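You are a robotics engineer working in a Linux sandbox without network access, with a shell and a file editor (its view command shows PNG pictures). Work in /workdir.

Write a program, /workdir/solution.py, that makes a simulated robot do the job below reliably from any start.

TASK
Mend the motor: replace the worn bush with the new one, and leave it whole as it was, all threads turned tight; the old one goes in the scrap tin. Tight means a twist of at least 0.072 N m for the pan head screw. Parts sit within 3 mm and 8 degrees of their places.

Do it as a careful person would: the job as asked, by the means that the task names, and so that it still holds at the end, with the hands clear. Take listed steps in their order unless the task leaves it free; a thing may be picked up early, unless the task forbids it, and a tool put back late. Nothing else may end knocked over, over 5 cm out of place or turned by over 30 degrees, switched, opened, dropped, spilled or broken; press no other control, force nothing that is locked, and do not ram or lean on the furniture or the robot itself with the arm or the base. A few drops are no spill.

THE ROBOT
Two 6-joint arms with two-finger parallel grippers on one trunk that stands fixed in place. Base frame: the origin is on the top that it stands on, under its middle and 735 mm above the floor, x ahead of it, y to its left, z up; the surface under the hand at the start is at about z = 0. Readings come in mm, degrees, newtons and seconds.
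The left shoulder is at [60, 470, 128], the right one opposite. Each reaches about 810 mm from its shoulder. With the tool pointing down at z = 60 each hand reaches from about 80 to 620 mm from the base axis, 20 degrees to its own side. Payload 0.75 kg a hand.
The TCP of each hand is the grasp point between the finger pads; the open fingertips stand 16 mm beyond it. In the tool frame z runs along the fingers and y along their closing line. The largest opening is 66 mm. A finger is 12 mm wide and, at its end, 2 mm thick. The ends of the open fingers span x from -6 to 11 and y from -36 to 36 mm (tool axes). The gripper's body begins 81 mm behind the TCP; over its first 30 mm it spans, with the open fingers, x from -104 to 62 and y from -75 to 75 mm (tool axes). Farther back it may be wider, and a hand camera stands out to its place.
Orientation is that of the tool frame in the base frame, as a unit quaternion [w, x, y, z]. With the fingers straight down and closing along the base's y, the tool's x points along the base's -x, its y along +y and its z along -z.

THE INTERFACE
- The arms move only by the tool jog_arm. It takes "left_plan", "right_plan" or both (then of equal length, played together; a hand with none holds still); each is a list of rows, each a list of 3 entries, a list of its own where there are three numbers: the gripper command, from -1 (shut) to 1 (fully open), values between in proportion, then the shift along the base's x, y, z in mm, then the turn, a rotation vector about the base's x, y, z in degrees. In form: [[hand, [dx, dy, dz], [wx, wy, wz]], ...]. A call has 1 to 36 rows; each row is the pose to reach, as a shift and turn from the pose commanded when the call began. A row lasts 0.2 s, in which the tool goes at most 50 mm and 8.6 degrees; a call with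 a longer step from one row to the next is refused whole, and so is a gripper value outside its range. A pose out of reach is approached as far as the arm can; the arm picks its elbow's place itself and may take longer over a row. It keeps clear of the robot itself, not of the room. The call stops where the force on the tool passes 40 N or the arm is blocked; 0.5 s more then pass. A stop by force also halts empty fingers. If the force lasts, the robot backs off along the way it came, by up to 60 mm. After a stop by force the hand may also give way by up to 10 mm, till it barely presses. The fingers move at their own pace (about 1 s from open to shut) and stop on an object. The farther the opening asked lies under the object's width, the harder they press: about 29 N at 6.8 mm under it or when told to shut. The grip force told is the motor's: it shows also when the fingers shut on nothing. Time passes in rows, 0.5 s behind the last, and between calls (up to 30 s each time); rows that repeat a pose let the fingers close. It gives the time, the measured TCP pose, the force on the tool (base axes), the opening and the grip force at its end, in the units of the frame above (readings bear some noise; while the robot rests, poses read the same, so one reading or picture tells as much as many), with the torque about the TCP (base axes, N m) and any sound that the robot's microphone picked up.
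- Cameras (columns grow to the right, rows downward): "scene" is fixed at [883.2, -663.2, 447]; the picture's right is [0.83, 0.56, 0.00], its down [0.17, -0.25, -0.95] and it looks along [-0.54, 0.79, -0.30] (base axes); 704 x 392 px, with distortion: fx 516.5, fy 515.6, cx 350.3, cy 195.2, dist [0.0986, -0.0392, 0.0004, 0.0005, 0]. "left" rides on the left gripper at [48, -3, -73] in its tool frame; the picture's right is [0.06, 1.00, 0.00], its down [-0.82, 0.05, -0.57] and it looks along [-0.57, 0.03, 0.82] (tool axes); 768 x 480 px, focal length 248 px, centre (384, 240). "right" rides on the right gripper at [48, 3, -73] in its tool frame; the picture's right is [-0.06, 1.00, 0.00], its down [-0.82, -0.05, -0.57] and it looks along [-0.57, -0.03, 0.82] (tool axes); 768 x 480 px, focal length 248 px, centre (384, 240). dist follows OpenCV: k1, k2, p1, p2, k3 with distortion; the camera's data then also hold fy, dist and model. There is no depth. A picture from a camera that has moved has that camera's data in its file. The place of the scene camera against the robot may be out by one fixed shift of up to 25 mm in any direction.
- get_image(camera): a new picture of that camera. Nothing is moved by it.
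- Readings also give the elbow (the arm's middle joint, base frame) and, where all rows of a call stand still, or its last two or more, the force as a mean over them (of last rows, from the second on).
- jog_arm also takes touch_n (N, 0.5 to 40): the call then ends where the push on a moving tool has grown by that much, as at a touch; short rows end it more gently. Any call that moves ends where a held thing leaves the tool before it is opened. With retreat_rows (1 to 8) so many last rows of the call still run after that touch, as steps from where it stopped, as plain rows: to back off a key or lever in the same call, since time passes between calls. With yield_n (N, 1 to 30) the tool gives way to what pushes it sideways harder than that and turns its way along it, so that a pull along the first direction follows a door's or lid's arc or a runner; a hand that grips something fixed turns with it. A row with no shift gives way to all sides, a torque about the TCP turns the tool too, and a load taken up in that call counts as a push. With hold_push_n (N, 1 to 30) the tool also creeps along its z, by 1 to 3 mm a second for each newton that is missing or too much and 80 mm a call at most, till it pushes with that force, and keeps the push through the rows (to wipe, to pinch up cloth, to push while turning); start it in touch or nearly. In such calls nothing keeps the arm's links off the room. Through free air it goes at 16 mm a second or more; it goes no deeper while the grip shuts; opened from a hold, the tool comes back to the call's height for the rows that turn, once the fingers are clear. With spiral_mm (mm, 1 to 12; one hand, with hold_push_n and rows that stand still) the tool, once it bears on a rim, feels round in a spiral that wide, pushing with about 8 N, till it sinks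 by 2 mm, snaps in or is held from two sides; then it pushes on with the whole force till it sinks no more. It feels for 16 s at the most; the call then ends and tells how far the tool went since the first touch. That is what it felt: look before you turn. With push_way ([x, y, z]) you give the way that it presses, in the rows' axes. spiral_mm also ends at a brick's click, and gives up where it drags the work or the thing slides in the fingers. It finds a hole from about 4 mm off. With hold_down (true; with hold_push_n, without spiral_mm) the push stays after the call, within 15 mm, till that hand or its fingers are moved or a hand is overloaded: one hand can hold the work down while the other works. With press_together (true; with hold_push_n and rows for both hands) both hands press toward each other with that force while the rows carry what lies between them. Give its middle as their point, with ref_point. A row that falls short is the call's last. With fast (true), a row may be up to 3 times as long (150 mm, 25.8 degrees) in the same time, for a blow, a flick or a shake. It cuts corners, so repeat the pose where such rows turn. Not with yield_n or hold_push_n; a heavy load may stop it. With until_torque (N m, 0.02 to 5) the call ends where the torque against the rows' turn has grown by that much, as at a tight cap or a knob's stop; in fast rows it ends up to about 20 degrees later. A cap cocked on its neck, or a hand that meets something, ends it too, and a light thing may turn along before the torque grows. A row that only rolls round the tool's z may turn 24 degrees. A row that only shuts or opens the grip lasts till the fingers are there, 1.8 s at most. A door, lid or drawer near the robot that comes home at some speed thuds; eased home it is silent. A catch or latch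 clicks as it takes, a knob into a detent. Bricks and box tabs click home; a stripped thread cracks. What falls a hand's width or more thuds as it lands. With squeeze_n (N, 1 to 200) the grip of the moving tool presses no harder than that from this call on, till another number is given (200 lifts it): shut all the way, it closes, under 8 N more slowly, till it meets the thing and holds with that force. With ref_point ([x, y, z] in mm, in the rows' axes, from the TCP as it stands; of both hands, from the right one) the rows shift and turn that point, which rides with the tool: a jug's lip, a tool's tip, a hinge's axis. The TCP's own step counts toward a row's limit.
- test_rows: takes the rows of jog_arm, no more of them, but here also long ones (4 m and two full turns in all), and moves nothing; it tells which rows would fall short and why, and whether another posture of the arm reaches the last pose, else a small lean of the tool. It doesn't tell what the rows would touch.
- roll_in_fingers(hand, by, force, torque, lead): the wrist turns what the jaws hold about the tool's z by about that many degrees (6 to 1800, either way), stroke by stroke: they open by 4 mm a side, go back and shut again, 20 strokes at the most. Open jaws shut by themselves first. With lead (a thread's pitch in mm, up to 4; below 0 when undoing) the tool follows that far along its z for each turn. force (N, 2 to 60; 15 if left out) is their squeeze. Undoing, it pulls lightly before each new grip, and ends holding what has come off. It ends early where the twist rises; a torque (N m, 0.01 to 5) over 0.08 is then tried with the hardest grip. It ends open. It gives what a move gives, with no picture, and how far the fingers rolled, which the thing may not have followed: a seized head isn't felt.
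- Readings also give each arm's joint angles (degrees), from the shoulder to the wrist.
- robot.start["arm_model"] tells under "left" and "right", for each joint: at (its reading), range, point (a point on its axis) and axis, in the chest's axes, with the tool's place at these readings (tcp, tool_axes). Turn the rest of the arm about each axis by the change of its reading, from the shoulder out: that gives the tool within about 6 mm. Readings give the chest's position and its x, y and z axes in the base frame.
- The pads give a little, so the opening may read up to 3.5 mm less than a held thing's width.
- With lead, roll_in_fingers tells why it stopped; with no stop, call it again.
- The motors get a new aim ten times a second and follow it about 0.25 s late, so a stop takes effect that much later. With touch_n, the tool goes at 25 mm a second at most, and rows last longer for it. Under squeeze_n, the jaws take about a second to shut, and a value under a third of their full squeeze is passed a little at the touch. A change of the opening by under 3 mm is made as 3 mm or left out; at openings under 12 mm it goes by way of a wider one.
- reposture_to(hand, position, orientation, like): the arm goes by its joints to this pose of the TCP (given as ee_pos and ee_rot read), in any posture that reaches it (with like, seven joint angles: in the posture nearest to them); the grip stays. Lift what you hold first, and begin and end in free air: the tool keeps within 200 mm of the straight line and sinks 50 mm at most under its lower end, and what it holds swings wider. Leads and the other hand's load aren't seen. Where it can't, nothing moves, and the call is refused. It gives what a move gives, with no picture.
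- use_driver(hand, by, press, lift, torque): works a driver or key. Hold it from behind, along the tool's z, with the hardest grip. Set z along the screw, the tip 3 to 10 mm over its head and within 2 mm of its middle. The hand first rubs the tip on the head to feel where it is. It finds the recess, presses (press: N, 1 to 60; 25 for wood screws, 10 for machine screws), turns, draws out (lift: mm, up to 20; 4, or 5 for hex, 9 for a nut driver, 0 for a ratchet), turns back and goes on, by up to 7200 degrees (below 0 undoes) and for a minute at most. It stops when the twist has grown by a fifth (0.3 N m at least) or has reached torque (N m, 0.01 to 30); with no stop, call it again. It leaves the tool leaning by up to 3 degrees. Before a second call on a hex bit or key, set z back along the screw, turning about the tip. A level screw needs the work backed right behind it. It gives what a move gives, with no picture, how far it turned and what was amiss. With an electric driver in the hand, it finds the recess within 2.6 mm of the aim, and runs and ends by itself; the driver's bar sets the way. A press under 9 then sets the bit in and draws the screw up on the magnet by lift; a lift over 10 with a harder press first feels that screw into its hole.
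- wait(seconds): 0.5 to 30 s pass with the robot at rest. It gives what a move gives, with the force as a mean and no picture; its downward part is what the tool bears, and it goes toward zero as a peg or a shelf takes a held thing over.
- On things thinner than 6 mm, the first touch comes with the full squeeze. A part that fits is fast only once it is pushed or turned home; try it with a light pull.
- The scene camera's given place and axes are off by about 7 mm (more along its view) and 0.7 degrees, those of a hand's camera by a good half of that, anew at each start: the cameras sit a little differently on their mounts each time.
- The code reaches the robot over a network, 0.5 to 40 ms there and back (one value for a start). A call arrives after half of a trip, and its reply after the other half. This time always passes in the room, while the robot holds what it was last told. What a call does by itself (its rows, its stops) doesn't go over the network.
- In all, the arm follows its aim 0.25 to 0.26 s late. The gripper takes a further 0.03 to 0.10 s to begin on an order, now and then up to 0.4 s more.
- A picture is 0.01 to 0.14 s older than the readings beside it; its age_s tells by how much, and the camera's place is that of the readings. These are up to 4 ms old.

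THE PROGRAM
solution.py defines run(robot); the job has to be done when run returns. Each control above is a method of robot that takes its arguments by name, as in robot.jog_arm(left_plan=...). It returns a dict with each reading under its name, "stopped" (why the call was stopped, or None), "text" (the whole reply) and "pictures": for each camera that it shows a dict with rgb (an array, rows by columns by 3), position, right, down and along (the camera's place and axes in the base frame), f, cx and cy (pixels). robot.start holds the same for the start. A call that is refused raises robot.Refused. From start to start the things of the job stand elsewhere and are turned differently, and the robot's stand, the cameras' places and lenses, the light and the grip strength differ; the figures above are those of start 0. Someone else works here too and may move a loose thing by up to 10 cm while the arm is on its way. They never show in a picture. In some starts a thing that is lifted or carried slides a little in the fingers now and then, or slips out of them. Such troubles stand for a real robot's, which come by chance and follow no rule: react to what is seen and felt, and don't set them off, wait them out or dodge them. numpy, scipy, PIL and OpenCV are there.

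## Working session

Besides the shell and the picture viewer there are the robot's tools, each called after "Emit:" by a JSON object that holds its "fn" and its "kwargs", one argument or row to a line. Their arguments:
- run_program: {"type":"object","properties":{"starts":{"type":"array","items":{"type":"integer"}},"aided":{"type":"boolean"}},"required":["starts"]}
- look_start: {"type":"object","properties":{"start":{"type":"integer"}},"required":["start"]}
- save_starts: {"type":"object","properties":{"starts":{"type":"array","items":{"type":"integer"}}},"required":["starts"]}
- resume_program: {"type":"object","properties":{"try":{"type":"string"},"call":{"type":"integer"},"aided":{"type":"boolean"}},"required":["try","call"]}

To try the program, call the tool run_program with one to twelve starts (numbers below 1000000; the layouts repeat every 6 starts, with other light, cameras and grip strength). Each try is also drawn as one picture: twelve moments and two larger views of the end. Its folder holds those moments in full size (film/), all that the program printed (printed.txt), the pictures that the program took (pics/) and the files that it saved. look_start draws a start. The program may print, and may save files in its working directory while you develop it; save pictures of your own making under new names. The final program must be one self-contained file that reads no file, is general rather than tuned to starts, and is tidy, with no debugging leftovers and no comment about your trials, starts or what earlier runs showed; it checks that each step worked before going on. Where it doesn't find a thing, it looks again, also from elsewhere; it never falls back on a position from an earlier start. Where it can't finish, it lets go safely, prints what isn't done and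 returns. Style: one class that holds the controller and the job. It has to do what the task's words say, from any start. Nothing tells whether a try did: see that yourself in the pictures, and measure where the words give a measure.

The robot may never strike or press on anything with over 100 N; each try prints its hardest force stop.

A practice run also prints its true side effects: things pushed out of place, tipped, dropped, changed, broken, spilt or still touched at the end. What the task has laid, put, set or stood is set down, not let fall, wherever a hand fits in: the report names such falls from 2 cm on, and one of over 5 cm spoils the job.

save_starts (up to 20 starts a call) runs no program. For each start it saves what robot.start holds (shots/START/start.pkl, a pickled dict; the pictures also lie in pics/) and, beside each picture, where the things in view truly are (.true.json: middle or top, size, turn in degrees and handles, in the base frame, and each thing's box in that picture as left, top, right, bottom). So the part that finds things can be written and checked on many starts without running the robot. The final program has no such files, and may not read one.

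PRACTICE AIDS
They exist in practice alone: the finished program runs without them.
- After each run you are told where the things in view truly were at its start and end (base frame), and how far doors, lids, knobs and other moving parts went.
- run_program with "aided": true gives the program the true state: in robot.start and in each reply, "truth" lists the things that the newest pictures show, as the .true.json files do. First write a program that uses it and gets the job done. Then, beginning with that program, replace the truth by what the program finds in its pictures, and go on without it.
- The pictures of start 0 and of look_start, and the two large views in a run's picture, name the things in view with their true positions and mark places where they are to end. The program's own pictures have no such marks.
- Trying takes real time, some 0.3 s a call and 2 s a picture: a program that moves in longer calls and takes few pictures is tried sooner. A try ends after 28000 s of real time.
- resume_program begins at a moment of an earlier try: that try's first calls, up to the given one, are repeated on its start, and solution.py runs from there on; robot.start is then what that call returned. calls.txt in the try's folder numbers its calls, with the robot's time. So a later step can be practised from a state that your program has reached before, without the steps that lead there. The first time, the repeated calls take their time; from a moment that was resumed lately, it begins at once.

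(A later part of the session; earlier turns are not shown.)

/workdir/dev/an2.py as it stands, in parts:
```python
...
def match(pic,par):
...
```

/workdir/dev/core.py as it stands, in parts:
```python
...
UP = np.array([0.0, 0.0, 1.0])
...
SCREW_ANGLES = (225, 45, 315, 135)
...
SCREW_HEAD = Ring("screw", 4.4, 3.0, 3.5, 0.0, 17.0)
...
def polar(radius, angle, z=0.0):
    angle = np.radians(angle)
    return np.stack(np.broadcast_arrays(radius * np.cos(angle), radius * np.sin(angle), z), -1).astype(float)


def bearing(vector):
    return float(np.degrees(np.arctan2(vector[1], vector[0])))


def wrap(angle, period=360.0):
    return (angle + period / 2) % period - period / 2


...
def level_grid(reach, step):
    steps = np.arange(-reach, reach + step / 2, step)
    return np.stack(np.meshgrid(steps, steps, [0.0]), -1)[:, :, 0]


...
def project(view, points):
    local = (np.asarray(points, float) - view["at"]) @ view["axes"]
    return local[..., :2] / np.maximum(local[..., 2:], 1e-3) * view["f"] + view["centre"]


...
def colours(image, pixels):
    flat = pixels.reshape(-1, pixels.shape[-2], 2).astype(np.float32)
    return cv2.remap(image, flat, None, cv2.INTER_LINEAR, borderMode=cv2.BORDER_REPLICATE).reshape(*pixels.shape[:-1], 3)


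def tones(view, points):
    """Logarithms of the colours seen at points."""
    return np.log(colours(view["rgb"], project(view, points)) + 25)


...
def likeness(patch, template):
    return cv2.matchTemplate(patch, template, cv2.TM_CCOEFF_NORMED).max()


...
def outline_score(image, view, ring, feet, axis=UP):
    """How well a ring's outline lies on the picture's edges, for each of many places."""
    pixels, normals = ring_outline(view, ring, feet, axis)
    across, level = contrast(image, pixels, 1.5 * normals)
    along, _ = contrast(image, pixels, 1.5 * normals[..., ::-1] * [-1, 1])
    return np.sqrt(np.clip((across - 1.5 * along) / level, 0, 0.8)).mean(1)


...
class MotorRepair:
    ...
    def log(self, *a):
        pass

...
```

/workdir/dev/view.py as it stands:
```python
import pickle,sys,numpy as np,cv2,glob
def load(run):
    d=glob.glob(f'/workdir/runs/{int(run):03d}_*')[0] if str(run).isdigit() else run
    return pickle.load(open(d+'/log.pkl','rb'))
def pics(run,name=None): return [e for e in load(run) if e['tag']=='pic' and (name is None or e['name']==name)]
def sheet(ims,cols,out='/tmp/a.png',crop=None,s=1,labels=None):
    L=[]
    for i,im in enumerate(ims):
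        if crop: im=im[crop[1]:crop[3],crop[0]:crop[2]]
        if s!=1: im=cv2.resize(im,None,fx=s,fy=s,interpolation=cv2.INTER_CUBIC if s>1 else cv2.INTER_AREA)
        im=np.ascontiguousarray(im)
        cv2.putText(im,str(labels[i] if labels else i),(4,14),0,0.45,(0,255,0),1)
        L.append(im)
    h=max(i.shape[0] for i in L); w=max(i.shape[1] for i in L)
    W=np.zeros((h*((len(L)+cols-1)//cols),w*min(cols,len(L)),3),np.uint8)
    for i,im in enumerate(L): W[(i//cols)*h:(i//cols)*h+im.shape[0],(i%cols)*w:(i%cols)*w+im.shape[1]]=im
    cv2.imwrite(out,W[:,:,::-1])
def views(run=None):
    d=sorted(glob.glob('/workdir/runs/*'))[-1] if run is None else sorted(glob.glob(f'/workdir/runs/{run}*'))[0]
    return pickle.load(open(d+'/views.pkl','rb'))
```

```bash
cd /workdir && sed -n 434,470p runs/066_start148/log.txt | cut -c1-170; echo; sed -n 394,424p runs/066_start154/log.txt | cut -c1-170; cat > /tmp/v.py <<'E'
import sys,re; sys.path.insert(0,'dev')
from view import *
from core import *
ims=[];lab=[]
for s in (148,154):
    V=views(f'066_start{s}')
    L=open(f'runs/066_start{s}/log.txt').read().split('\n')
    ids=[int(re.search(r'view (\d+)',L[i-2]).group(1)) for i,l in enumerate(L) if '] standing' in l]
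    for i in ids:
        v=V[i]
        g=np.r_[v['motor'][:2],121.]+level_grid(45,0.25)
        im=colours(np.float32(v['rgb']),project(v,g)).astype(np.uint8)[::-1]
        ims.append(im);lab.append(f'{s}/{i}')
        print(s,i,[(t['centre'],t['tilt']) for t in v['truth'] if 'head' in t['name'] and 'centre' in t])
sheet(ims,5,labels=lab)
E
python3 /tmp/v.py
```

```text
[1020 1626s] TRUE ([([429.0, -49.0, 111.0], 1)], [(118.0, 1), (117.0, 1), (118.0, 1), (117.0, 1)])
[1020 1626s] VERDICT [ 0.    0.   -0.25  0.5 ]
[1023 1633s] pressing 0.6 [0.73 1.32 1.53] [-2.2, -0.4, 8.2] 29.0
[1024 1635s] pressing 1.0 [-0.46 -0.1  -0.48] [3.7, 6.1, -1.7] 29.0
[1024 1635s] working [-0.46 -0.1   0.22] [3.7, 6.1, -1.7]
[1030 1640s] view 93 right tip [431.7  -54.48 180.8 ] gap 47.0
[1030 1640s] cap moved [-0.12 -0.48 -0.51] [ 0.5  -0.2   0.35] 41
[1030 1640s] standing [0.9  0.92 0.53 0.9 ]
[1034 1643s] view 94 right tip [427.54 -49.92 185.49] gap 47.0
[1034 1643s] cap moved [ 0.1  -0.11 -0.38] [ 0.21 -0.15  0.41] 37
[1034 1643s] standing [0.93 0.95 0.51 0.92]
[1036 1645s] settled 0 [-0.84 -1.16 -0.48  0.06  0.13 -0.41]
[1037 1647s] settled 0 [-0.81 -0.53 -0.28  0.14  0.21 -0.22]
[1040 1649s] view 95 right tip [426.94 -53.15 122.48] gap 29.3
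[1040 1649s] cap in hand [-0.46  0.27  0.22] [ 0.4  -0.14 -0.08] 27
[1041 1651s] cap lift [-4.63 -2.42  7.51] [-1.0, -0.7, -10.6]
[1049 1663s] view 96 right tip [405.03 -78.5  174.36] gap 19.2
[1049 1663s] cap moved [-0.27  0.94 -0.6 ] [-0.12  0.06  1.04] 23
[1052 1667s] settled 2 [-0.1   0.26  0.83  0.01  0.29  0.17]
[1053 1668s] screw 225 [403.83 -77.47 115.  ] 0.0 3.31 [0.12 0.81 2.36]
[1054 1671s] miss risen 4.0 [-0.82 -0.88  0.35] 4.6 0.1
[1055 1673s] miss risen 4.0 [-0.8  -0.34  0.73] 5.0 0.1
[1061 1678s] view 97 right tip [404.09 -77.54 136.55] gap 19.0
[1061 1678s] cap moved [ 0.62  0.15 -0.14] [0.02 0.05 0.64] 13
[1066 1682s] settled 3 [ 0.28 -0.26  1.51  0.42  0.13 -0.27]
[1067 1683s] screw 225 [404.27 -77.15 115.  ] 0.0 3.11 [0.39 1.33 5.83]
[1068 1686s] miss risen 4.0 [-0.67  0.01  2.02] 6.0 0.1
[1069 1688s] miss risen 4.0 [0.45 0.15 1.97] 5.8 0.0
[1075 1693s] view 98 right tip [403.09 -78.52 137.56] gap 18.7
[1075 1693s] cap moved [ 0.18 -0.04 -0.21] [-0.04 -0.03  0.56] 12
[1077 1695s] settled 0 [ 0.28 -0.86 -0.43  0.07 -0.02 -0.07]
[1078 1696s] screw 225 [404.41 -77.16 115.  ] 0.0 3.19 [0.08 0.22 3.56]
[1079 1699s] miss risen 4.0 [-0.59 -2.21  3.5 ] 5.5 0.0
[1080 1701s] miss risen 4.0 [ 0.69 -0.98  3.54] 5.3 0.0
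[1086 1706s] view 99 right tip [404.4  -78.72 135.29] gap 19.2
[1086 1706s] cap moved [-0.01 -0.02  0.08] [0.21 0.14 0.68] 13
[1090 1710s] settled 2 [ 0.26  0.71  0.35  0.1   0.72 -0.03]

[998 1549s] VERDICT [-1.5   0.3  -1.   -0.27]
[1001 1556s] pressing 0.6 [-0.53  0.28  0.62] [3.4, 3.8, 1.9] 29.2
[1002 1558s] pressing 1.0 [-0.49  0.39 -0.42] [5.4, 7.5, 2.2] 28.9
[1002 1558s] working [-0.49  0.39  0.28] [5.4, 7.5, 2.2]
[1008 1563s] view 85 right tip [430.67 -52.68 189.59] gap 47.0
[1008 1563s] cap moved [ 0.02  0.08 -0.47] [ 0.08 -0.19  1.36] 42
[1008 1563s] standing [0.92 0.96 0.95 0.66]
[1012 1566s] view 86 right tip [430.26 -50.86 176.89] gap 47.0
[1012 1566s] cap moved [ 0.    0.35 -0.41] [ 0.33 -0.03  1.35] 40
[1012 1566s] standing [0.91 0.95 0.92 0.78]
[1015 1569s] settled 1 [-0.49 -0.2  -1.24 -0.34  0.11 -0.05]
[1019 1573s] settled 3 [-0.08  0.59 -0.89 -0.58  0.26 -0.04]
[1022 1576s] view 87 right tip [427.18 -52.71 125.35] gap 29.2
[1022 1576s] cap in hand [-0.77  0.08  0.37] [ 0.3  -0.45  0.11] 27
[1023 1577s] cap lift [-2.75 -2.07 10.19] [-1.3, -1.5, -11.2]
[1031 1590s] view 88 right tip [405.31 -77.08 175.68] gap 19.2
[1031 1590s] cap moved [-1.27 -1.2   3.69] [0.23 0.17 4.61] 26
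[1033 1592s] settled 1 [ 0.17  0.55 -0.42 -0.11  0.45  0.33]
[1034 1593s] screw 225 [404.65 -77.99 115.  ] 0.0 2.33 [-0.78 -0.84  3.74]
[1054 1630s] view 89 right tip [456.1  -25.22 170.14] gap 18.9
[1054 1630s] cap moved [-0.03  0.46  0.37] [ 0.23 -0.03  0.02] 31
[1059 1635s] settled 4 [-1.15 -0.04  2.21 -0.52  1.51  0.31]
[1060 1636s] screw 45 [455.57 -25.29 115.  ] 9.75 2.68 [ 0.35 -0.65  3.93]
[1061 1638s] miss risen 4.0 [-0.26 -2.94  2.27] 5.9 0.2
[1062 1640s] miss risen 4.0 [ 0.94 -2.02  1.79] 6.7 1.5
[1068 1645s] view 90 right tip [453.33 -27.48 143.53] gap 18.9
[1068 1645s] cap moved [ 0.9  -0.52  0.26] [0.07 0.05 0.04] 36
[1072 1649s] settled 2 [-0.41  0.7   1.12 -0.11  0.33 -0.  ]
[1073 1650s] screw 45 [456.47 -25.8  115.  ] 9.75 4.2 [-0.14 -1.46  1.74]
[1074 1652s] miss risen 4.0 [ 4.32 -3.67  1.57] 5.2 0.0
[1075 1654s] miss risen 4.0 [ 2.44 -3.33  1.67] 6.7 0.5
148 22 [([402.0, -24.0, 115.0], 0), ([404.0, -75.0, 115.0], 0), ([454.0, -74.0, 115.0], 0), ([453.0, -23.0, 115.0], 0)]
148 73 [([402.0, -24.0, 115.0], 0), ([405.0, -71.0, 118.0], 52), ([454.0, -74.0, 115.0], 0), ([453.0, -23.0, 115.0], 0)]
148 74 [([402.0, -24.0, 115.0], 0), ([405.0, -71.0, 118.0], 52), ([454.0, -74.0, 115.0], 0), ([453.0, -23.0, 115.0], 0)]
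148 93 [([403.0, -24.0, 115.0], 0), ([403.0, -75.0, 115.0], 0), ([456.0, -74.0, 115.0], 17), ([453.0, -23.0, 115.0], 0)]
148 94 [([403.0, -24.0, 115.0], 0), ([403.0, -75.0, 115.0], 0), ([456.0, -74.0, 115.0], 17), ([453.0, -23.0, 115.0], 0)]
154 22 [([403.0, -24.0, 115.0], 0), ([404.0, -75.0, 115.0], 0), ([454.0, -74.0, 115.0], 0), ([454.0, -23.0, 115.0], 0)]
154 72 [([403.0, -24.0, 115.0], 0), ([403.0, -75.0, 115.0], 0), ([454.0, -75.0, 115.0], 0), ([454.0, -24.0, 115.0], 0)]
154 73 [([403.0, -24.0, 115.0], 0), ([403.0, -75.0, 115.0], 0), ([454.0, -75.0, 115.0], 0), ([454.0, -24.0, 115.0], 0)]
154 85 [([403.0, -24.0, 115.0], 0), ([404.0, -75.0, 115.0], 0), ([455.0, -74.0, 115.0], 0), ([454.0, -23.0, 115.0], 0)]
154 86 [([403.0, -24.0, 115.0], 0), ([404.0, -75.0, 115.0], 0), ([455.0, -74.0, 115.0], 0), ([454.0, -23.0, 115.0], 0)]
```

View /tmp/a.png

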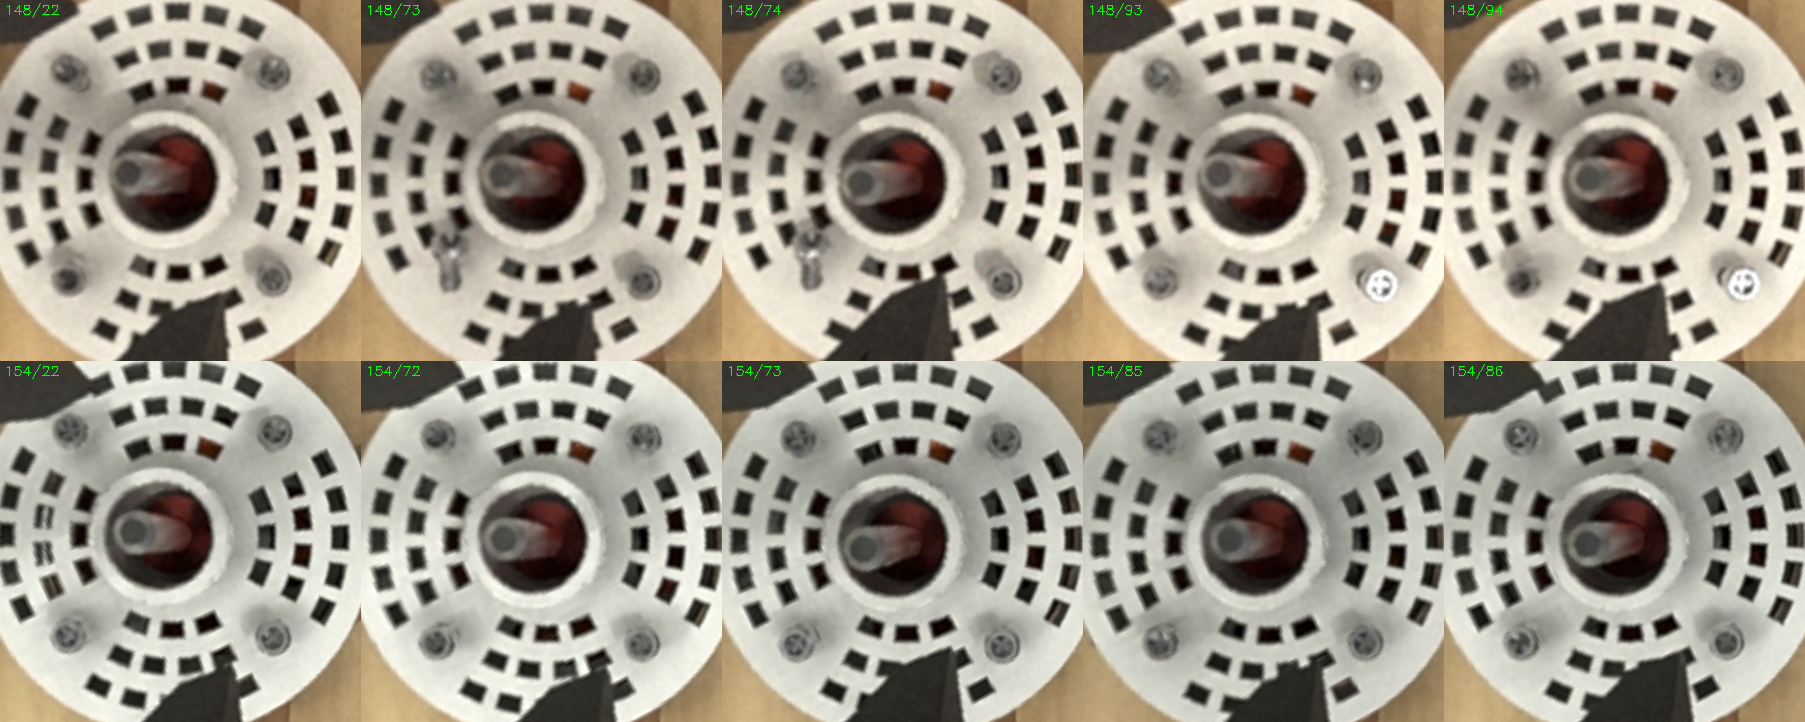

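```bash
cd /workdir && cat > dev/an40.py <<'E'
import sys,re,glob,os; sys.path.insert(0,'dev')
from view import *
from core import *
np.set_printoptions(precision=2,suppress=True,linewidth=200)
D=[]
for d in sorted(glob.glob('runs/06[56]_*')):
    V=pickle.load(open(d+'/views.pkl','rb'))
    L=open(d+'/log.txt').read().split('\n')
    for i,l in enumerate(L):
        if '] standing' in l:
            v=V[int(re.search(r'view (\d+)',L[i-2]).group(1))]
            nx=V[v['id']+1]['motor'] if v['id']+1<len(V) else v['motor']
            H=[t for t in v['truth'] if 'head' in t['name'] and 'centre' in t]
            tl=[]
            for a in SCREW_ANGLES:
                h=[t for t in H if abs(wrap(bearing(np.array(t['centre'])-[429,-50,0])-a))<30]
                tl.append(h[0]['tilt'] if h else -1)
            D.append((d[-3:],v,nx,tl))
pickle.dump(D,open('/tmp/stand.pkl','wb'))
E
python3 dev/an40.py; cat > dev/an41.py <<'E'
import sys; sys.path.insert(0,'dev')
from view import *
from core import *
D=pickle.load(open('/tmp/stand.pkl','rb'))
R=[];last=None
for s,v,m,tl in D:
    v=dict(v,rgb=np.float32(v['rgb']))
    grid = level_grid(8, 0.25)
    disc = np.clip(np.linalg.norm(grid[5:-5, 5:-5], axis=-1) - SCREW_HEAD.radius, -1, 1).astype(np.float32)
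    P=[cv2.GaussianBlur(tones(v, m[:3]+polar(36,a+m[3]) + 8 * UP + grid).mean(2), (0, 0), 3) for a in SCREW_ANGLES]
    if s!=last: F=[p[5:-5,5:-5] for p in P]
    last=s
    for k in range(4): R.append((tl[k],likeness(P[k],disc),likeness(P[k],F[k]),s,k,v['id']))
print('upright lowest');[print(r[0],round(float(r[1]),2),round(float(r[2]),2),r[3:],end=' | ') for r in sorted([r for r in R if 0<=r[0]<5],key=lambda r:r[1]+r[2])[:16]]
print('\ntilted highest');[print(r[0],round(float(r[1]),2),round(float(r[2]),2),r[3:],end=' | ') for r in sorted([r for r in R if not 0<=r[0]<5],key=lambda r:-r[1]-r[2])[:24]]
print(len(R))
E
python3 dev/an41.py; python3 - <<'E'
import glob,re,collections
C=collections.Counter()
for f in sorted(glob.glob('/workdir/runs/06[456]_*/log.txt')):
    L=open(f).read().split('\n'); run=0; prev=None
    for l in L:
        m=re.match(r'\[(\d+) \d+s\] screw (\d+) ',l)
        if m:
            n=int(m.group(1))
            if prev and prev[1]==m.group(2) and n-prev[0]<17 and miss>=2: run+=1
            else:
                if run: C[run]+=1; 
                if run>1: print(f[-20:],prev,run)
                run=0
            prev=(n,m.group(2)); miss=0
        if '] miss' in l: miss+=1
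print(C)
E
```

```text
upright lowest
0 0.43 0.58 ('140', 1, 81) | 0 0.51 0.66 ('140', 1, 80) | 0 0.91 0.41 ('154', 3, 85) | 0 0.93 0.42 ('154', 3, 73) | 0 0.89 0.46 ('154', 3, 72) | 0 0.66 0.85 ('140', 2, 80) | 0 0.9 0.65 ('154', 3, 86) | 0 0.71 0.84 ('137', 2, 72) | 0 0.59 1.0 ('154', 3, 22) | 0 0.7 0.89 ('140', 2, 81) | 0 0.72 0.94 ('133', 3, 91) | 0 0.79 0.88 ('155', 3, 80) | 0 0.71 1.0 ('133', 3, 22) | 0 0.73 0.99 ('133', 2, 71) | 0 0.73 0.99 ('133', 2, 72) | 0 0.8 0.92 ('143', 0, 70) | 
tilted highest
72 0.74 0.86 ('152', 2, 75) | 48 0.77 0.78 ('152', 3, 75) | 58 0.67 0.87 ('146', 2, 82) | 58 0.65 0.86 ('146', 2, 81) | 49 0.76 0.7 ('152', 1, 74) | 71 0.58 0.88 ('152', 0, 74) | 72 0.67 0.78 ('152', 2, 74) | 49 0.74 0.71 ('152', 1, 75) | 30 0.66 0.78 ('151', 0, 76) | 66 0.61 0.82 ('134', 2, 82) | 55 0.73 0.68 ('134', 1, 83) | 55 0.68 0.73 ('146', 3, 81) | 48 0.66 0.74 ('152', 3, 74) | 66 0.6 0.79 ('134', 2, 83) | 55 0.75 0.64 ('134', 1, 82) | 59 0.55 0.83 ('146', 0, 81) | 55 0.7 0.67 ('146', 3, 82) | 71 0.5 0.84 ('152', 0, 75) | 52 0.55 0.8 ('148', 0, 74) | 16 0.61 0.73 ('151', 2, 76) | 59 0.53 0.81 ('146', 0, 82) | 30 0.58 0.76 ('151', 0, 75) | 52 0.51 0.77 ('148', 0, 73) | 61 0.53 0.69 ('153', 2, 72) | 332
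064_start131/log.txt (331, '315') 2
066_start149/log.txt (1216, '315') 2
066_start151/log.txt (380, '315') 4
066_start154/log.txt (1229, '45') 13
066_start154/log.txt (1271, '45') 2
066_start154/log.txt (1380, '45') 5
Counter({1: 17, 2: 3, 4: 1, 13: 1, 5: 1})
```

```bash
cd /workdir && cat >> dev/an41.py <<'E'
ims=[];lab=[]
I={(s,v['id']):(v,m) for s,v,m,tl in D}
for sel in (sorted([r for r in R if 0<=r[0]<5],key=lambda r:r[1]+r[2])[:24],sorted([r for r in R if not 0<=r[0]<5],key=lambda r:-r[1]-r[2])[:36]):
    for r in sel:
        v,m=I[r[3],r[5]]
        g=m[:3]+polar(36,SCREW_ANGLES[r[4]]+m[3])+8*UP+level_grid(18,0.25)
        im=colours(np.float32(v['rgb']),project(v,g)).astype(np.uint8)[::-1].copy()
        cv2.circle(im,(72,72),18,(0,255,0),1)
        ims.append(im);lab.append(f'{r[3]}/{r[4]} {r[0]}')
sheet(ims,12,labels=lab)
E
python3 dev/an41.py >/dev/null
```

```text
(no output)
```

View /tmp/a.png

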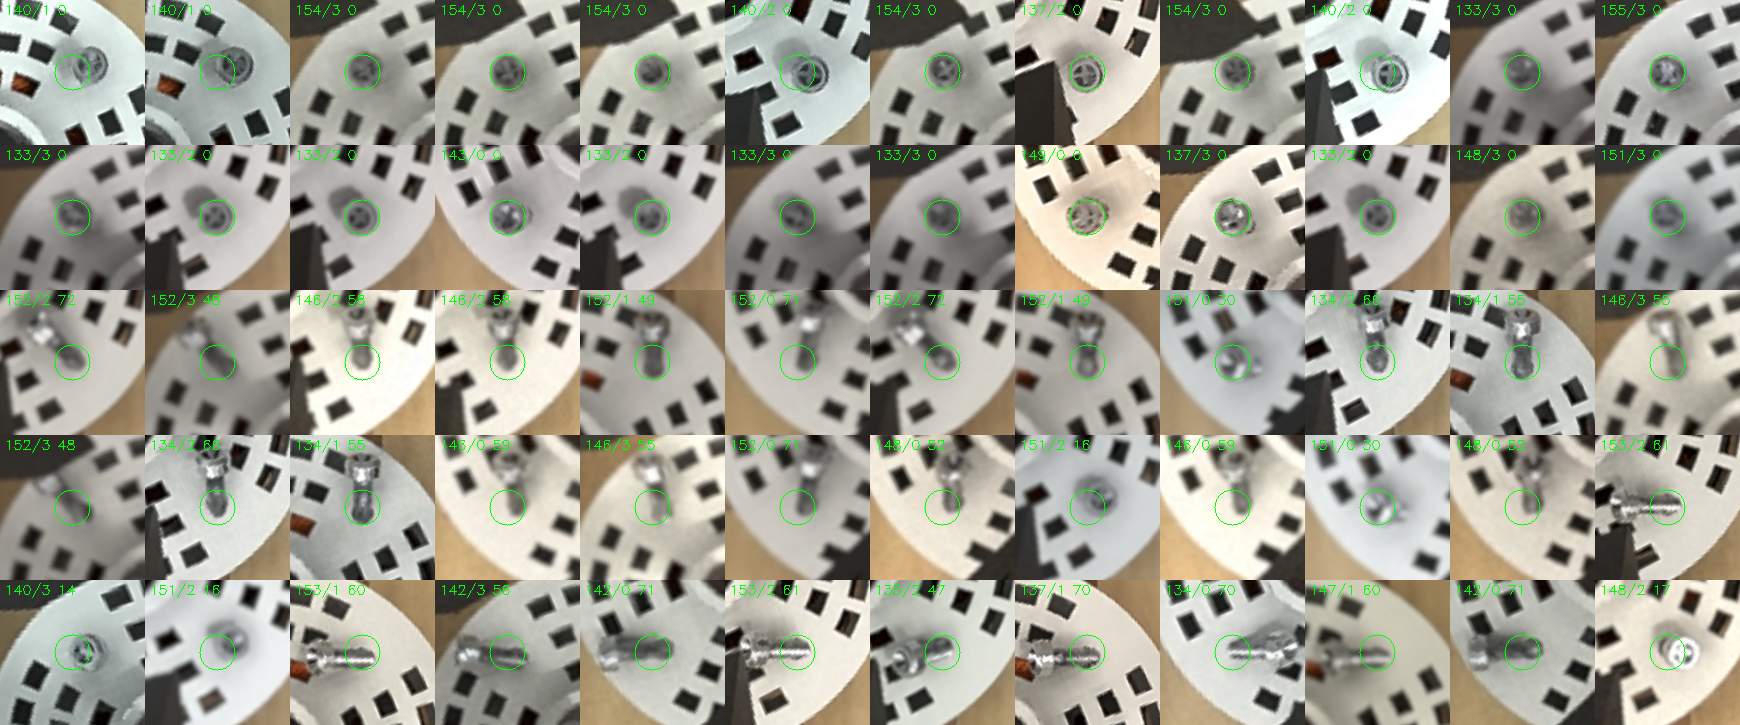

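```bash
cd /workdir && cat > dev/an42.py <<'E'
import sys; sys.path.insert(0,'dev')
from view import *
from core import *
np.set_printoptions(precision=2,suppress=True,linewidth=200)
D=pickle.load(open('/tmp/stand.pkl','rb'))
R=[];last=None
for s,v,m,tl in D:
    if s=='140' and v['id'] in (80,81): continue
    v=dict(v,rgb=np.float32(v['rgb']))
    im=cv2.GaussianBlur(v['rgb'],(0,0),0.7)
    for k,a in enumerate(SCREW_ANGLES):
        p=m[:3]+polar(36,a+m[3])
        f={}
        f['outline']=outline_score(im,v,SCREW_HEAD,p+5*UP+level_grid(1.5,0.25).reshape(-1,3)).max()
        C=p+7*UP+level_grid(1.5,0.25).reshape(-1,1,3)
        ang=np.arange(0,360,10)
        def ring(r): return tones(dict(v,rgb=im),C+polar(r,ang)).mean(-1)
        c=(ring(5.6)+ring(6.2))/2-(ring(3.2)+ring(3.8))/2
        f['q25']=np.quantile(c,0.25,axis=1).max()
        f['q25n']=(np.quantile(c,0.25,axis=1)/np.quantile(c,0.75,axis=1).clip(0.05)).max()
        g=level_grid(14,0.25); r=np.linalg.norm(g,axis=-1); th=np.degrees(np.arctan2(g[...,1],g[...,0]))
        T=cv2.GaussianBlur(tones(v,p+5*UP+g).mean(2),(0,0),2)
        G=np.hypot(*np.gradient(T))*4
        core=G[r<5].mean()
        for lo,hi in ((6.5,8.5),(7,9.5)):
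            f[f'tex{hi}']=-max(G[(r>lo)&(r<hi)&(np.abs(wrap(th-b))<35)].mean() for b in range(0,360,15))/core
        band=T[(r>7)&(r<9)]; base=np.quantile(band,0.7); deep=base-T[r<4].mean()
        f['dark']=-max(np.abs(base-T[(r>6.5)&(r<9)&(np.abs(wrap(th-b))<20)]).mean() for b in range(0,360,15))/max(deep,0.05)
        f['fill']=(base-T[(r>3)&(r<4.4)].mean())/max(deep,0.05)
        R.append((tl[k],f,(s,k,v['id'])))
for n in R[0][1]:
    up=np.sort([r[1][n] for r in R if 0<=r[0]<5]); dn=np.sort([r[1][n] for r in R if r[0]>35 or r[0]<0])[::-1]
    print(n,'up',up[:10],np.median(up).round(2),'down',dn[:10],np.median(dn).round(2),'mid',np.array([r[1][n] for r in R if 5<=r[0]<=35]))
print([r[0] for r in R if 5<=r[0]<=35])
pickle.dump(R,open('/tmp/R.pkl','wb'))
E
python3 dev/an42.py
```

```text
outline up [0.36 0.38 0.39 0.39 0.41 0.42 0.42 0.43 0.43 0.43] 0.53 down [0.36 0.33 0.32 0.32 0.32 0.32 0.31 0.31 0.3  0.3 ] 0.24 mid [0.21 0.3  0.24 0.17 0.21 0.19]
q25 up [0.13 0.14 0.15 0.15 0.16 0.16 0.18 0.18 0.18 0.18] 0.27 down [0.16 0.15 0.14 0.14 0.14 0.13 0.12 0.12 0.12 0.11] 0.09 mid [0.04 0.07 0.06 0.07 0.07 0.11]
q25n up [0.4  0.45 0.48 0.57 0.57 0.58 0.58 0.6  0.6  0.61] 0.78 down [0.78 0.76 0.75 0.74 0.73 0.71 0.7  0.69 0.69 0.66] 0.53 mid [0.28 0.34 0.28 0.41 0.4  0.47]
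tex8.5 up [-2.14 -1.75 -1.16 -1.1  -0.97 -0.89 -0.89 -0.84 -0.82 -0.8 ] -0.39 down [-0.7  -0.71 -0.75 -0.75 -0.76 -0.76 -0.76 -0.77 -0.78 -0.78] -1.03 mid [-0.83 -0.84 -1.47 -3.54 -1.43 -3.47]
tex9.5 up [-2.1  -1.47 -1.31 -1.2  -1.16 -1.16 -1.08 -1.   -0.98 -0.98] -0.46 down [-0.64 -0.65 -0.65 -0.68 -0.68 -0.68 -0.7  -0.74 -0.76 -0.77] -1.04 mid [-0.63 -0.61 -1.88 -3.32 -1.78 -3.36]
dark up [-1.73 -1.53 -0.93 -0.89 -0.86 -0.85 -0.83 -0.81 -0.8  -0.76] -0.42 down [-0.55 -0.61 -0.65 -0.65 -0.71 -0.78 -0.83 -0.83 -0.85 -0.86] -1.68 mid [-1.09 -1.   -1.48 -2.71 -1.23 -2.02]
fill up [0.65 0.65 0.66 0.66 0.66 0.66 0.66 0.66 0.67 0.67] 0.78 down [1.23 1.19 1.17 1.15 1.11 1.08 1.04 1.01 0.96 0.96] 0.76 mid [0.71 0.83 0.89 0.97 0.85 0.95]
[17, 17, 30, 16, 30, 16]
```

```bash
cd /workdir && cat > dev/an43.py <<'E'
import sys; sys.path.insert(0,'dev')
from view import *
from core import *
np.set_printoptions(precision=2,suppress=True,linewidth=200)
D=pickle.load(open('/tmp/stand.pkl','rb'))
R=[];last=None
for s,v,m,tl in D:
    if s=='140' and v['id'] in (80,81): continue
    v=dict(v,rgb=np.float32(v['rgb']))
    F=[]
    for k,a in enumerate(SCREW_ANGLES):
        p=m[:3]+polar(36,a+m[3]); f={}
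        for bl in (0.7,1.2):
            im=cv2.GaussianBlur(v['rgb'],(0,0),bl)
            for name,ring in (('head',SCREW_HEAD),('outer',SCREW_HEAD._replace(bore=4.4)),('outer2',SCREW_HEAD._replace(bore=4.5,radius=4.5,height=2.5))):
                f[f'{name}{bl}']=outline_score(im,v,ring,p+5*UP+level_grid(1.5,0.25).reshape(-1,3)).max()
        F.append(f)
    if s!=last: F0=F
    first=s!=last; last=s
    for k in range(4):
        f=dict(F[k])
        if not first:
            for n in F[k]: f['rel'+n]=F[k][n]/np.mean([g[n] for g in F0]); f['own'+n]=F[k][n]/F0[k][n]
        R.append((tl[k],f,(s,k,v['id'])))
for n in R[-1][1]:
    Q=[r for r in R if n in r[1]]
    up=np.sort([r[1][n] for r in Q if 0<=r[0]<5]); dn=np.sort([r[1][n] for r in Q if r[0]>35 or r[0]<0])[::-1]
    print(n,'up',up[:6],np.median(up).round(2),'down',dn[:6],np.median(dn).round(2),'mid',np.array([r[1][n] for r in Q if 5<=r[0]<=35]))
E
python3 dev/an43.py
```

```text
head0.7 up [0.36 0.38 0.39 0.39 0.41 0.42] 0.53 down [0.36 0.33 0.32 0.32 0.32 0.32] 0.24 mid [0.21 0.3  0.24 0.17 0.21 0.19]
outer0.7 up [0.4  0.41 0.42 0.44 0.44 0.44] 0.56 down [0.38 0.38 0.36 0.35 0.35 0.34] 0.26 mid [0.26 0.36 0.28 0.16 0.25 0.21]
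outer20.7 up [0.4  0.4  0.41 0.43 0.43 0.44] 0.55 down [0.39 0.37 0.35 0.35 0.35 0.34] 0.26 mid [0.28 0.38 0.28 0.16 0.25 0.22]
head1.2 up [0.34 0.36 0.37 0.39 0.39 0.4 ] 0.52 down [0.35 0.34 0.34 0.33 0.32 0.32] 0.24 mid [0.22 0.23 0.21 0.18 0.19 0.19]
outer1.2 up [0.38 0.4  0.4  0.4  0.41 0.41] 0.54 down [0.36 0.36 0.36 0.35 0.33 0.33] 0.25 mid [0.24 0.27 0.22 0.18 0.23 0.21]
outer21.2 up [0.38 0.39 0.4  0.4  0.4  0.41] 0.53 down [0.37 0.36 0.35 0.34 0.33 0.33] 0.26 mid [0.24 0.29 0.22 0.19 0.23 0.22]
relhead0.7 up [0.69 0.75 0.75 0.78 0.79 0.79] 0.99 down [0.7  0.65 0.64 0.63 0.63 0.6 ] 0.46 mid [0.4  0.57 0.47 0.32 0.4  0.36]
ownhead0.7 up [0.65 0.73 0.74 0.76 0.77 0.77] 1.0 down [0.72 0.72 0.72 0.66 0.66 0.65] 0.48 mid [0.44 0.63 0.45 0.3  0.38 0.34]
relouter0.7 up [0.75 0.76 0.8  0.81 0.82 0.84] 1.0 down [0.7  0.69 0.65 0.65 0.63 0.63] 0.47 mid [0.49 0.68 0.53 0.3  0.48 0.4 ]
ownouter0.7 up [0.73 0.77 0.78 0.8  0.83 0.83] 1.01 down [0.75 0.73 0.69 0.67 0.65 0.62] 0.49 mid [0.51 0.72 0.54 0.3  0.49 0.4 ]
relouter20.7 up [0.74 0.77 0.79 0.81 0.81 0.83] 1.0 down [0.73 0.7  0.65 0.64 0.64 0.63] 0.48 mid [0.53 0.72 0.55 0.32 0.49 0.43]
ownouter20.7 up [0.74 0.77 0.77 0.8  0.8  0.82] 1.01 down [0.8  0.77 0.69 0.68 0.68 0.63] 0.5 mid [0.56 0.75 0.55 0.33 0.5  0.44]
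relhead1.2 up [0.72 0.73 0.73 0.76 0.77 0.77] 1.0 down [0.68 0.67 0.65 0.65 0.64 0.63] 0.47 mid [0.41 0.43 0.42 0.35 0.38 0.37]
ownhead1.2 up [0.67 0.71 0.71 0.74 0.75 0.75] 1.01 down [0.74 0.68 0.67 0.67 0.66 0.66] 0.47 mid [0.45 0.47 0.41 0.34 0.36 0.36]
relouter1.2 up [0.74 0.75 0.77 0.81 0.83 0.84] 1.0 down [0.68 0.68 0.68 0.64 0.63 0.62] 0.47 mid [0.47 0.53 0.44 0.36 0.46 0.42]
ownouter1.2 up [0.75 0.8  0.81 0.81 0.82 0.82] 1.01 down [0.72 0.72 0.71 0.66 0.65 0.63] 0.49 mid [0.5  0.57 0.44 0.37 0.46 0.43]
relouter21.2 up [0.72 0.76 0.78 0.8  0.82 0.83] 1.01 down [0.71 0.7  0.66 0.64 0.63 0.62] 0.48 mid [0.48 0.56 0.45 0.38 0.47 0.45]
ownouter21.2 up [0.73 0.79 0.79 0.81 0.82 0.82] 1.01 down [0.77 0.75 0.73 0.68 0.67 0.65] 0.5 mid [0.5  0.6  0.45 0.4  0.46 0.47]
```

```bash
cd /workdir && awk -F'[][ ]' '$2>=296 && $2<=400' runs/066_start151/log.txt | cut -c1-120 | head -70; grep -c "\] miss" runs/066_start1*/log.txt | tr '\n' ' '
```

```text
[296 562s] torque 0.05 False -39.97 [-0.1  -0.42  1.66] 7.3
[298 569s] torque 0.05 False -39.66 [ 2.37 -2.72  2.01] 6.5
[300 576s] torque 0.05 False -39.96 [ 0.75 -1.79  1.87] 7.6
[306 581s] settled 1 [ 0.27 -0.12  1.26  0.17  0.21  0.13]
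[307 582s] screw 315 [460.78 -65.5  115.  ] 6.0 -83.54 [-0.69  0.01  2.75]
[312 595s] miss risen 0.4 [ 4.38 -9.17  1.51] 5.9 0.7
[313 597s] miss risen 0.4 [ 5.35 -9.41  1.42] 5.9 0.0
[319 602s] view 21 right tip [458.88 -68.45 135.71] gap 18.9
[319 602s] cap moved [-0.09 -0.31  0.01] [-0.29 -0.19  0.85] 12
[323 606s] settled 2 [ 0.93  0.05  2.32  0.42 -0.25  0.03]
[324 606s] screw 315 [460.34 -66.17 115.  ] 5.75 -83.12 [-0.46  0.73  3.21]
[327 614s] miss risen 0.6 [-0.11 -6.06  1.26] 7.3 2.1
[328 616s] miss risen 0.6 [-0.68 -4.65  1.75] 6.5 4.5
[334 622s] view 22 right tip [461.01 -69.15 137.08] gap 19.4
[334 622s] cap moved [-0.13  0.17 -0.33] [-0.18 -0.07  1.69] 14
[336 624s] settled 0 [-0.64 -0.06 -1.78 -0.03  0.03 -0.03]
[337 625s] screw 315 [460.59 -65.59 115.  ] 6.0 -83.61 [0.8  0.33 4.28]
[340 632s] miss risen 0.8 [ 3.66 -7.96  1.47] 6.8 1.2
[341 634s] miss risen 0.8 [ 1.65 -6.9   1.52] 6.5 1.2
[347 639s] view 23 right tip [461.37 -67.32 136.18] gap 18.6
[347 639s] cap moved [ 0.07  0.3  -0.43] [-0.11  0.12  1.96] 13
[349 641s] settled 0 [ 0.08 -0.14 -0.84  0.05 -0.01 -0.24]
[350 642s] screw 315 [460.77 -65.17 115.  ] 6.0 -83.85 [-0.48 -0.06  1.72]
[353 650s] miss risen 1.0 [ 5.79 -8.86  1.61] 5.7 1.2
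[354 652s] miss risen 1.0 [ 4.61 -8.8   1.7 ] 5.1 0.9
[360 657s] view 24 right tip [461.54 -67.96 135.48] gap 18.9
[360 657s] cap moved [-0.07  0.13 -0.04] [0.   0.06 1.8 ] 13
[365 661s] settled 3 [-0.09 -0.75  1.81 -0.46  0.34 -0.11]
[366 662s] screw 315 [460.63 -65.12 115.  ] 6.0 -83.68 [0.72 0.6  1.78]
[369 670s] STOP stopped in row 10 (right hand): the held thing left the tool; the commanded pose is now the measured one
[370 671s] miss risen 1.2 [ 4.57 -9.62  2.77] 5.9 0.0
[371 673s] miss risen 1.2 [ 2.99 -7.57  1.65] 6.8 1.2
[377 678s] view 25 right tip [459.17 -67.77 138.42] gap 18.9
[377 678s] cap moved [-0.19  0.07 -0.09] [-0.34 -0.11  1.97] 12
[379 680s] settled 0 [ 0.54  0.68 -1.95 -0.03  0.02  0.05]
[380 681s] screw 315 [460.51 -64.97 115.  ] 6.0 -83.83 [0.27 0.45 4.51]
[385 693s] miss risen 1.6 [-0.61 -5.59  1.83] 6.8 23.2
runs/066_start144/log.txt:17 runs/066_start145/log.txt:8 runs/066_start146/log.txt:8 runs/066_start147/log.txt:10 runs/066_start148/log.txt:50 runs/066_start149/log.txt:21 runs/066_start150/log.txt:6 runs/066_start151/log.txt:18 runs/066_start152/log.txt:4 runs/066_start153/log.txt:10 runs/066_start154/log.txt:54 runs/066_start155/log.txt:20 
```

```bash
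cd /workdir && python3 dev/an31.py 066 2>&1 | cut -c1-200 | head -60; cat dev/an31.py
```

```text
tart144
   u225:|..|  u45:|..|  u315:|..|  u135:|..|
   t225:|mmmm|FF|,Tm,,,T,TT
   t45:|mmmm||FF|,T,,T,,,,,
   t315:|m|FF|TT
   t135:|mmm|mm|FF|Tmm|T
tart145
   u225:|..|  u45:|..|  u315:|x..|mm|mmm|  u135:|..|
   t225:||FF|TT
   t45:||FF|TT
   t315:|m|F.FF|,mm|TT
   t135:||FF|TT
tart146
   u225:|..|  u45:|..|  u315:|..|mm|  u135:|.mm|.|
   t225:||FF|,,,,,,,,m,,
   t45:|mm|FF|,,T,TT
   t315:|m|FF|T,TT
   t135:||FF|TT
tart147
   u225:|..|  u45:|..|  u315:|m.mxm.|mm|  u135:|..|
   t225:|mm|FF|TT
   t45:||F.FxF|,,T,,,,,,,
   t315:|mm|FF|TT
   t135:|m|FF|TT
tart148
   u225:|..|  u45:|..|  u315:|..|  u135:|..|
tart149
   u225:|..|  u45:|..|  u315:|..|  u135:|..|mm|m
   t225:||FF|TT
   t45:|mm|FF|,,,T,,T,TT
   t315:|mmmmmm||mFF|mm|mxmm|TT
   t135:|mm|FF|mTmxT
tart150
   u225:|..|  u45:|..|  u315:|..|  u135:|..|
   t225:||FF|,,TT
   t45:||FF|T,,,,TT
   t315:|m|FF|TT
   t135:|mmm||FmF|TmT
tart151
   u225:|..|  u45:|..|  u315:|.x.|mm|mm|mm|mm|mm|mmm  u135:|..|
   t225:||FF|,,,TT
   t45:||FF|T,,,,,TT
   t315:|m|FF|T,mm|TT
   t135:|mm||FF|TT
tart152
   u225:|..|  u45:|..|  u315:|..|mm|  u135:|..|
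   t225:||FF|TT
   t45:|m|FF|T,,,,,,,,,
   t315:|m|FF|TT
   t135:||FF|TT
tart153
   u225:|..|  u45:|..|  u315:|mm|..|m  u135:|..|
   t225:||FF|,T,,TT
   t45:||FF|,x,,,T,,,,
   t315:|m|FF|TT
   t135:|mmmmmm||FF|TT
tart154
   u225:|..|  u45:|..|  u315:|m.m.|mm  u135:|..|
tart155
   u225:|..|  u45:|..|  u315:|..|mmmmmm|  u135:|..|m
import sys,re,glob
for d in sorted(glob.glob(f'runs/{sys.argv[1]}_start*')):
    L=open(d+'/log.txt').read().split('\n'); out=[]; cur=''
    for l in L:
        m=re.search(r'\] torque ([\d.]+) (True|False) ([-\d.]+) \[(.*)\] ([\d.]+)',l)
        if m:
            g=float(m[5]); held=6.9<g<10.5
            c=('F' if m[1]=='0.05' else 'T') if m[2]=='True' and held else ('x' if not held else ('.' if m[1]=='0.05' else ','))
            cur+=c
        if ' miss ' in l: cur+='m'
        if '] screw ' in l: cur+='|'
        m=re.search(r'CHECKPOINT (\w+)',l)
        if m:
            if cur and m[1][0] in 'tu': out.append(m[1]+':'+cur)
            cur=''
    print(d[-7:]); print('   '+'  '.join(o for o in out if o[0]=='u')); [print('   '+o) for o in out if o[0]=='t']
```

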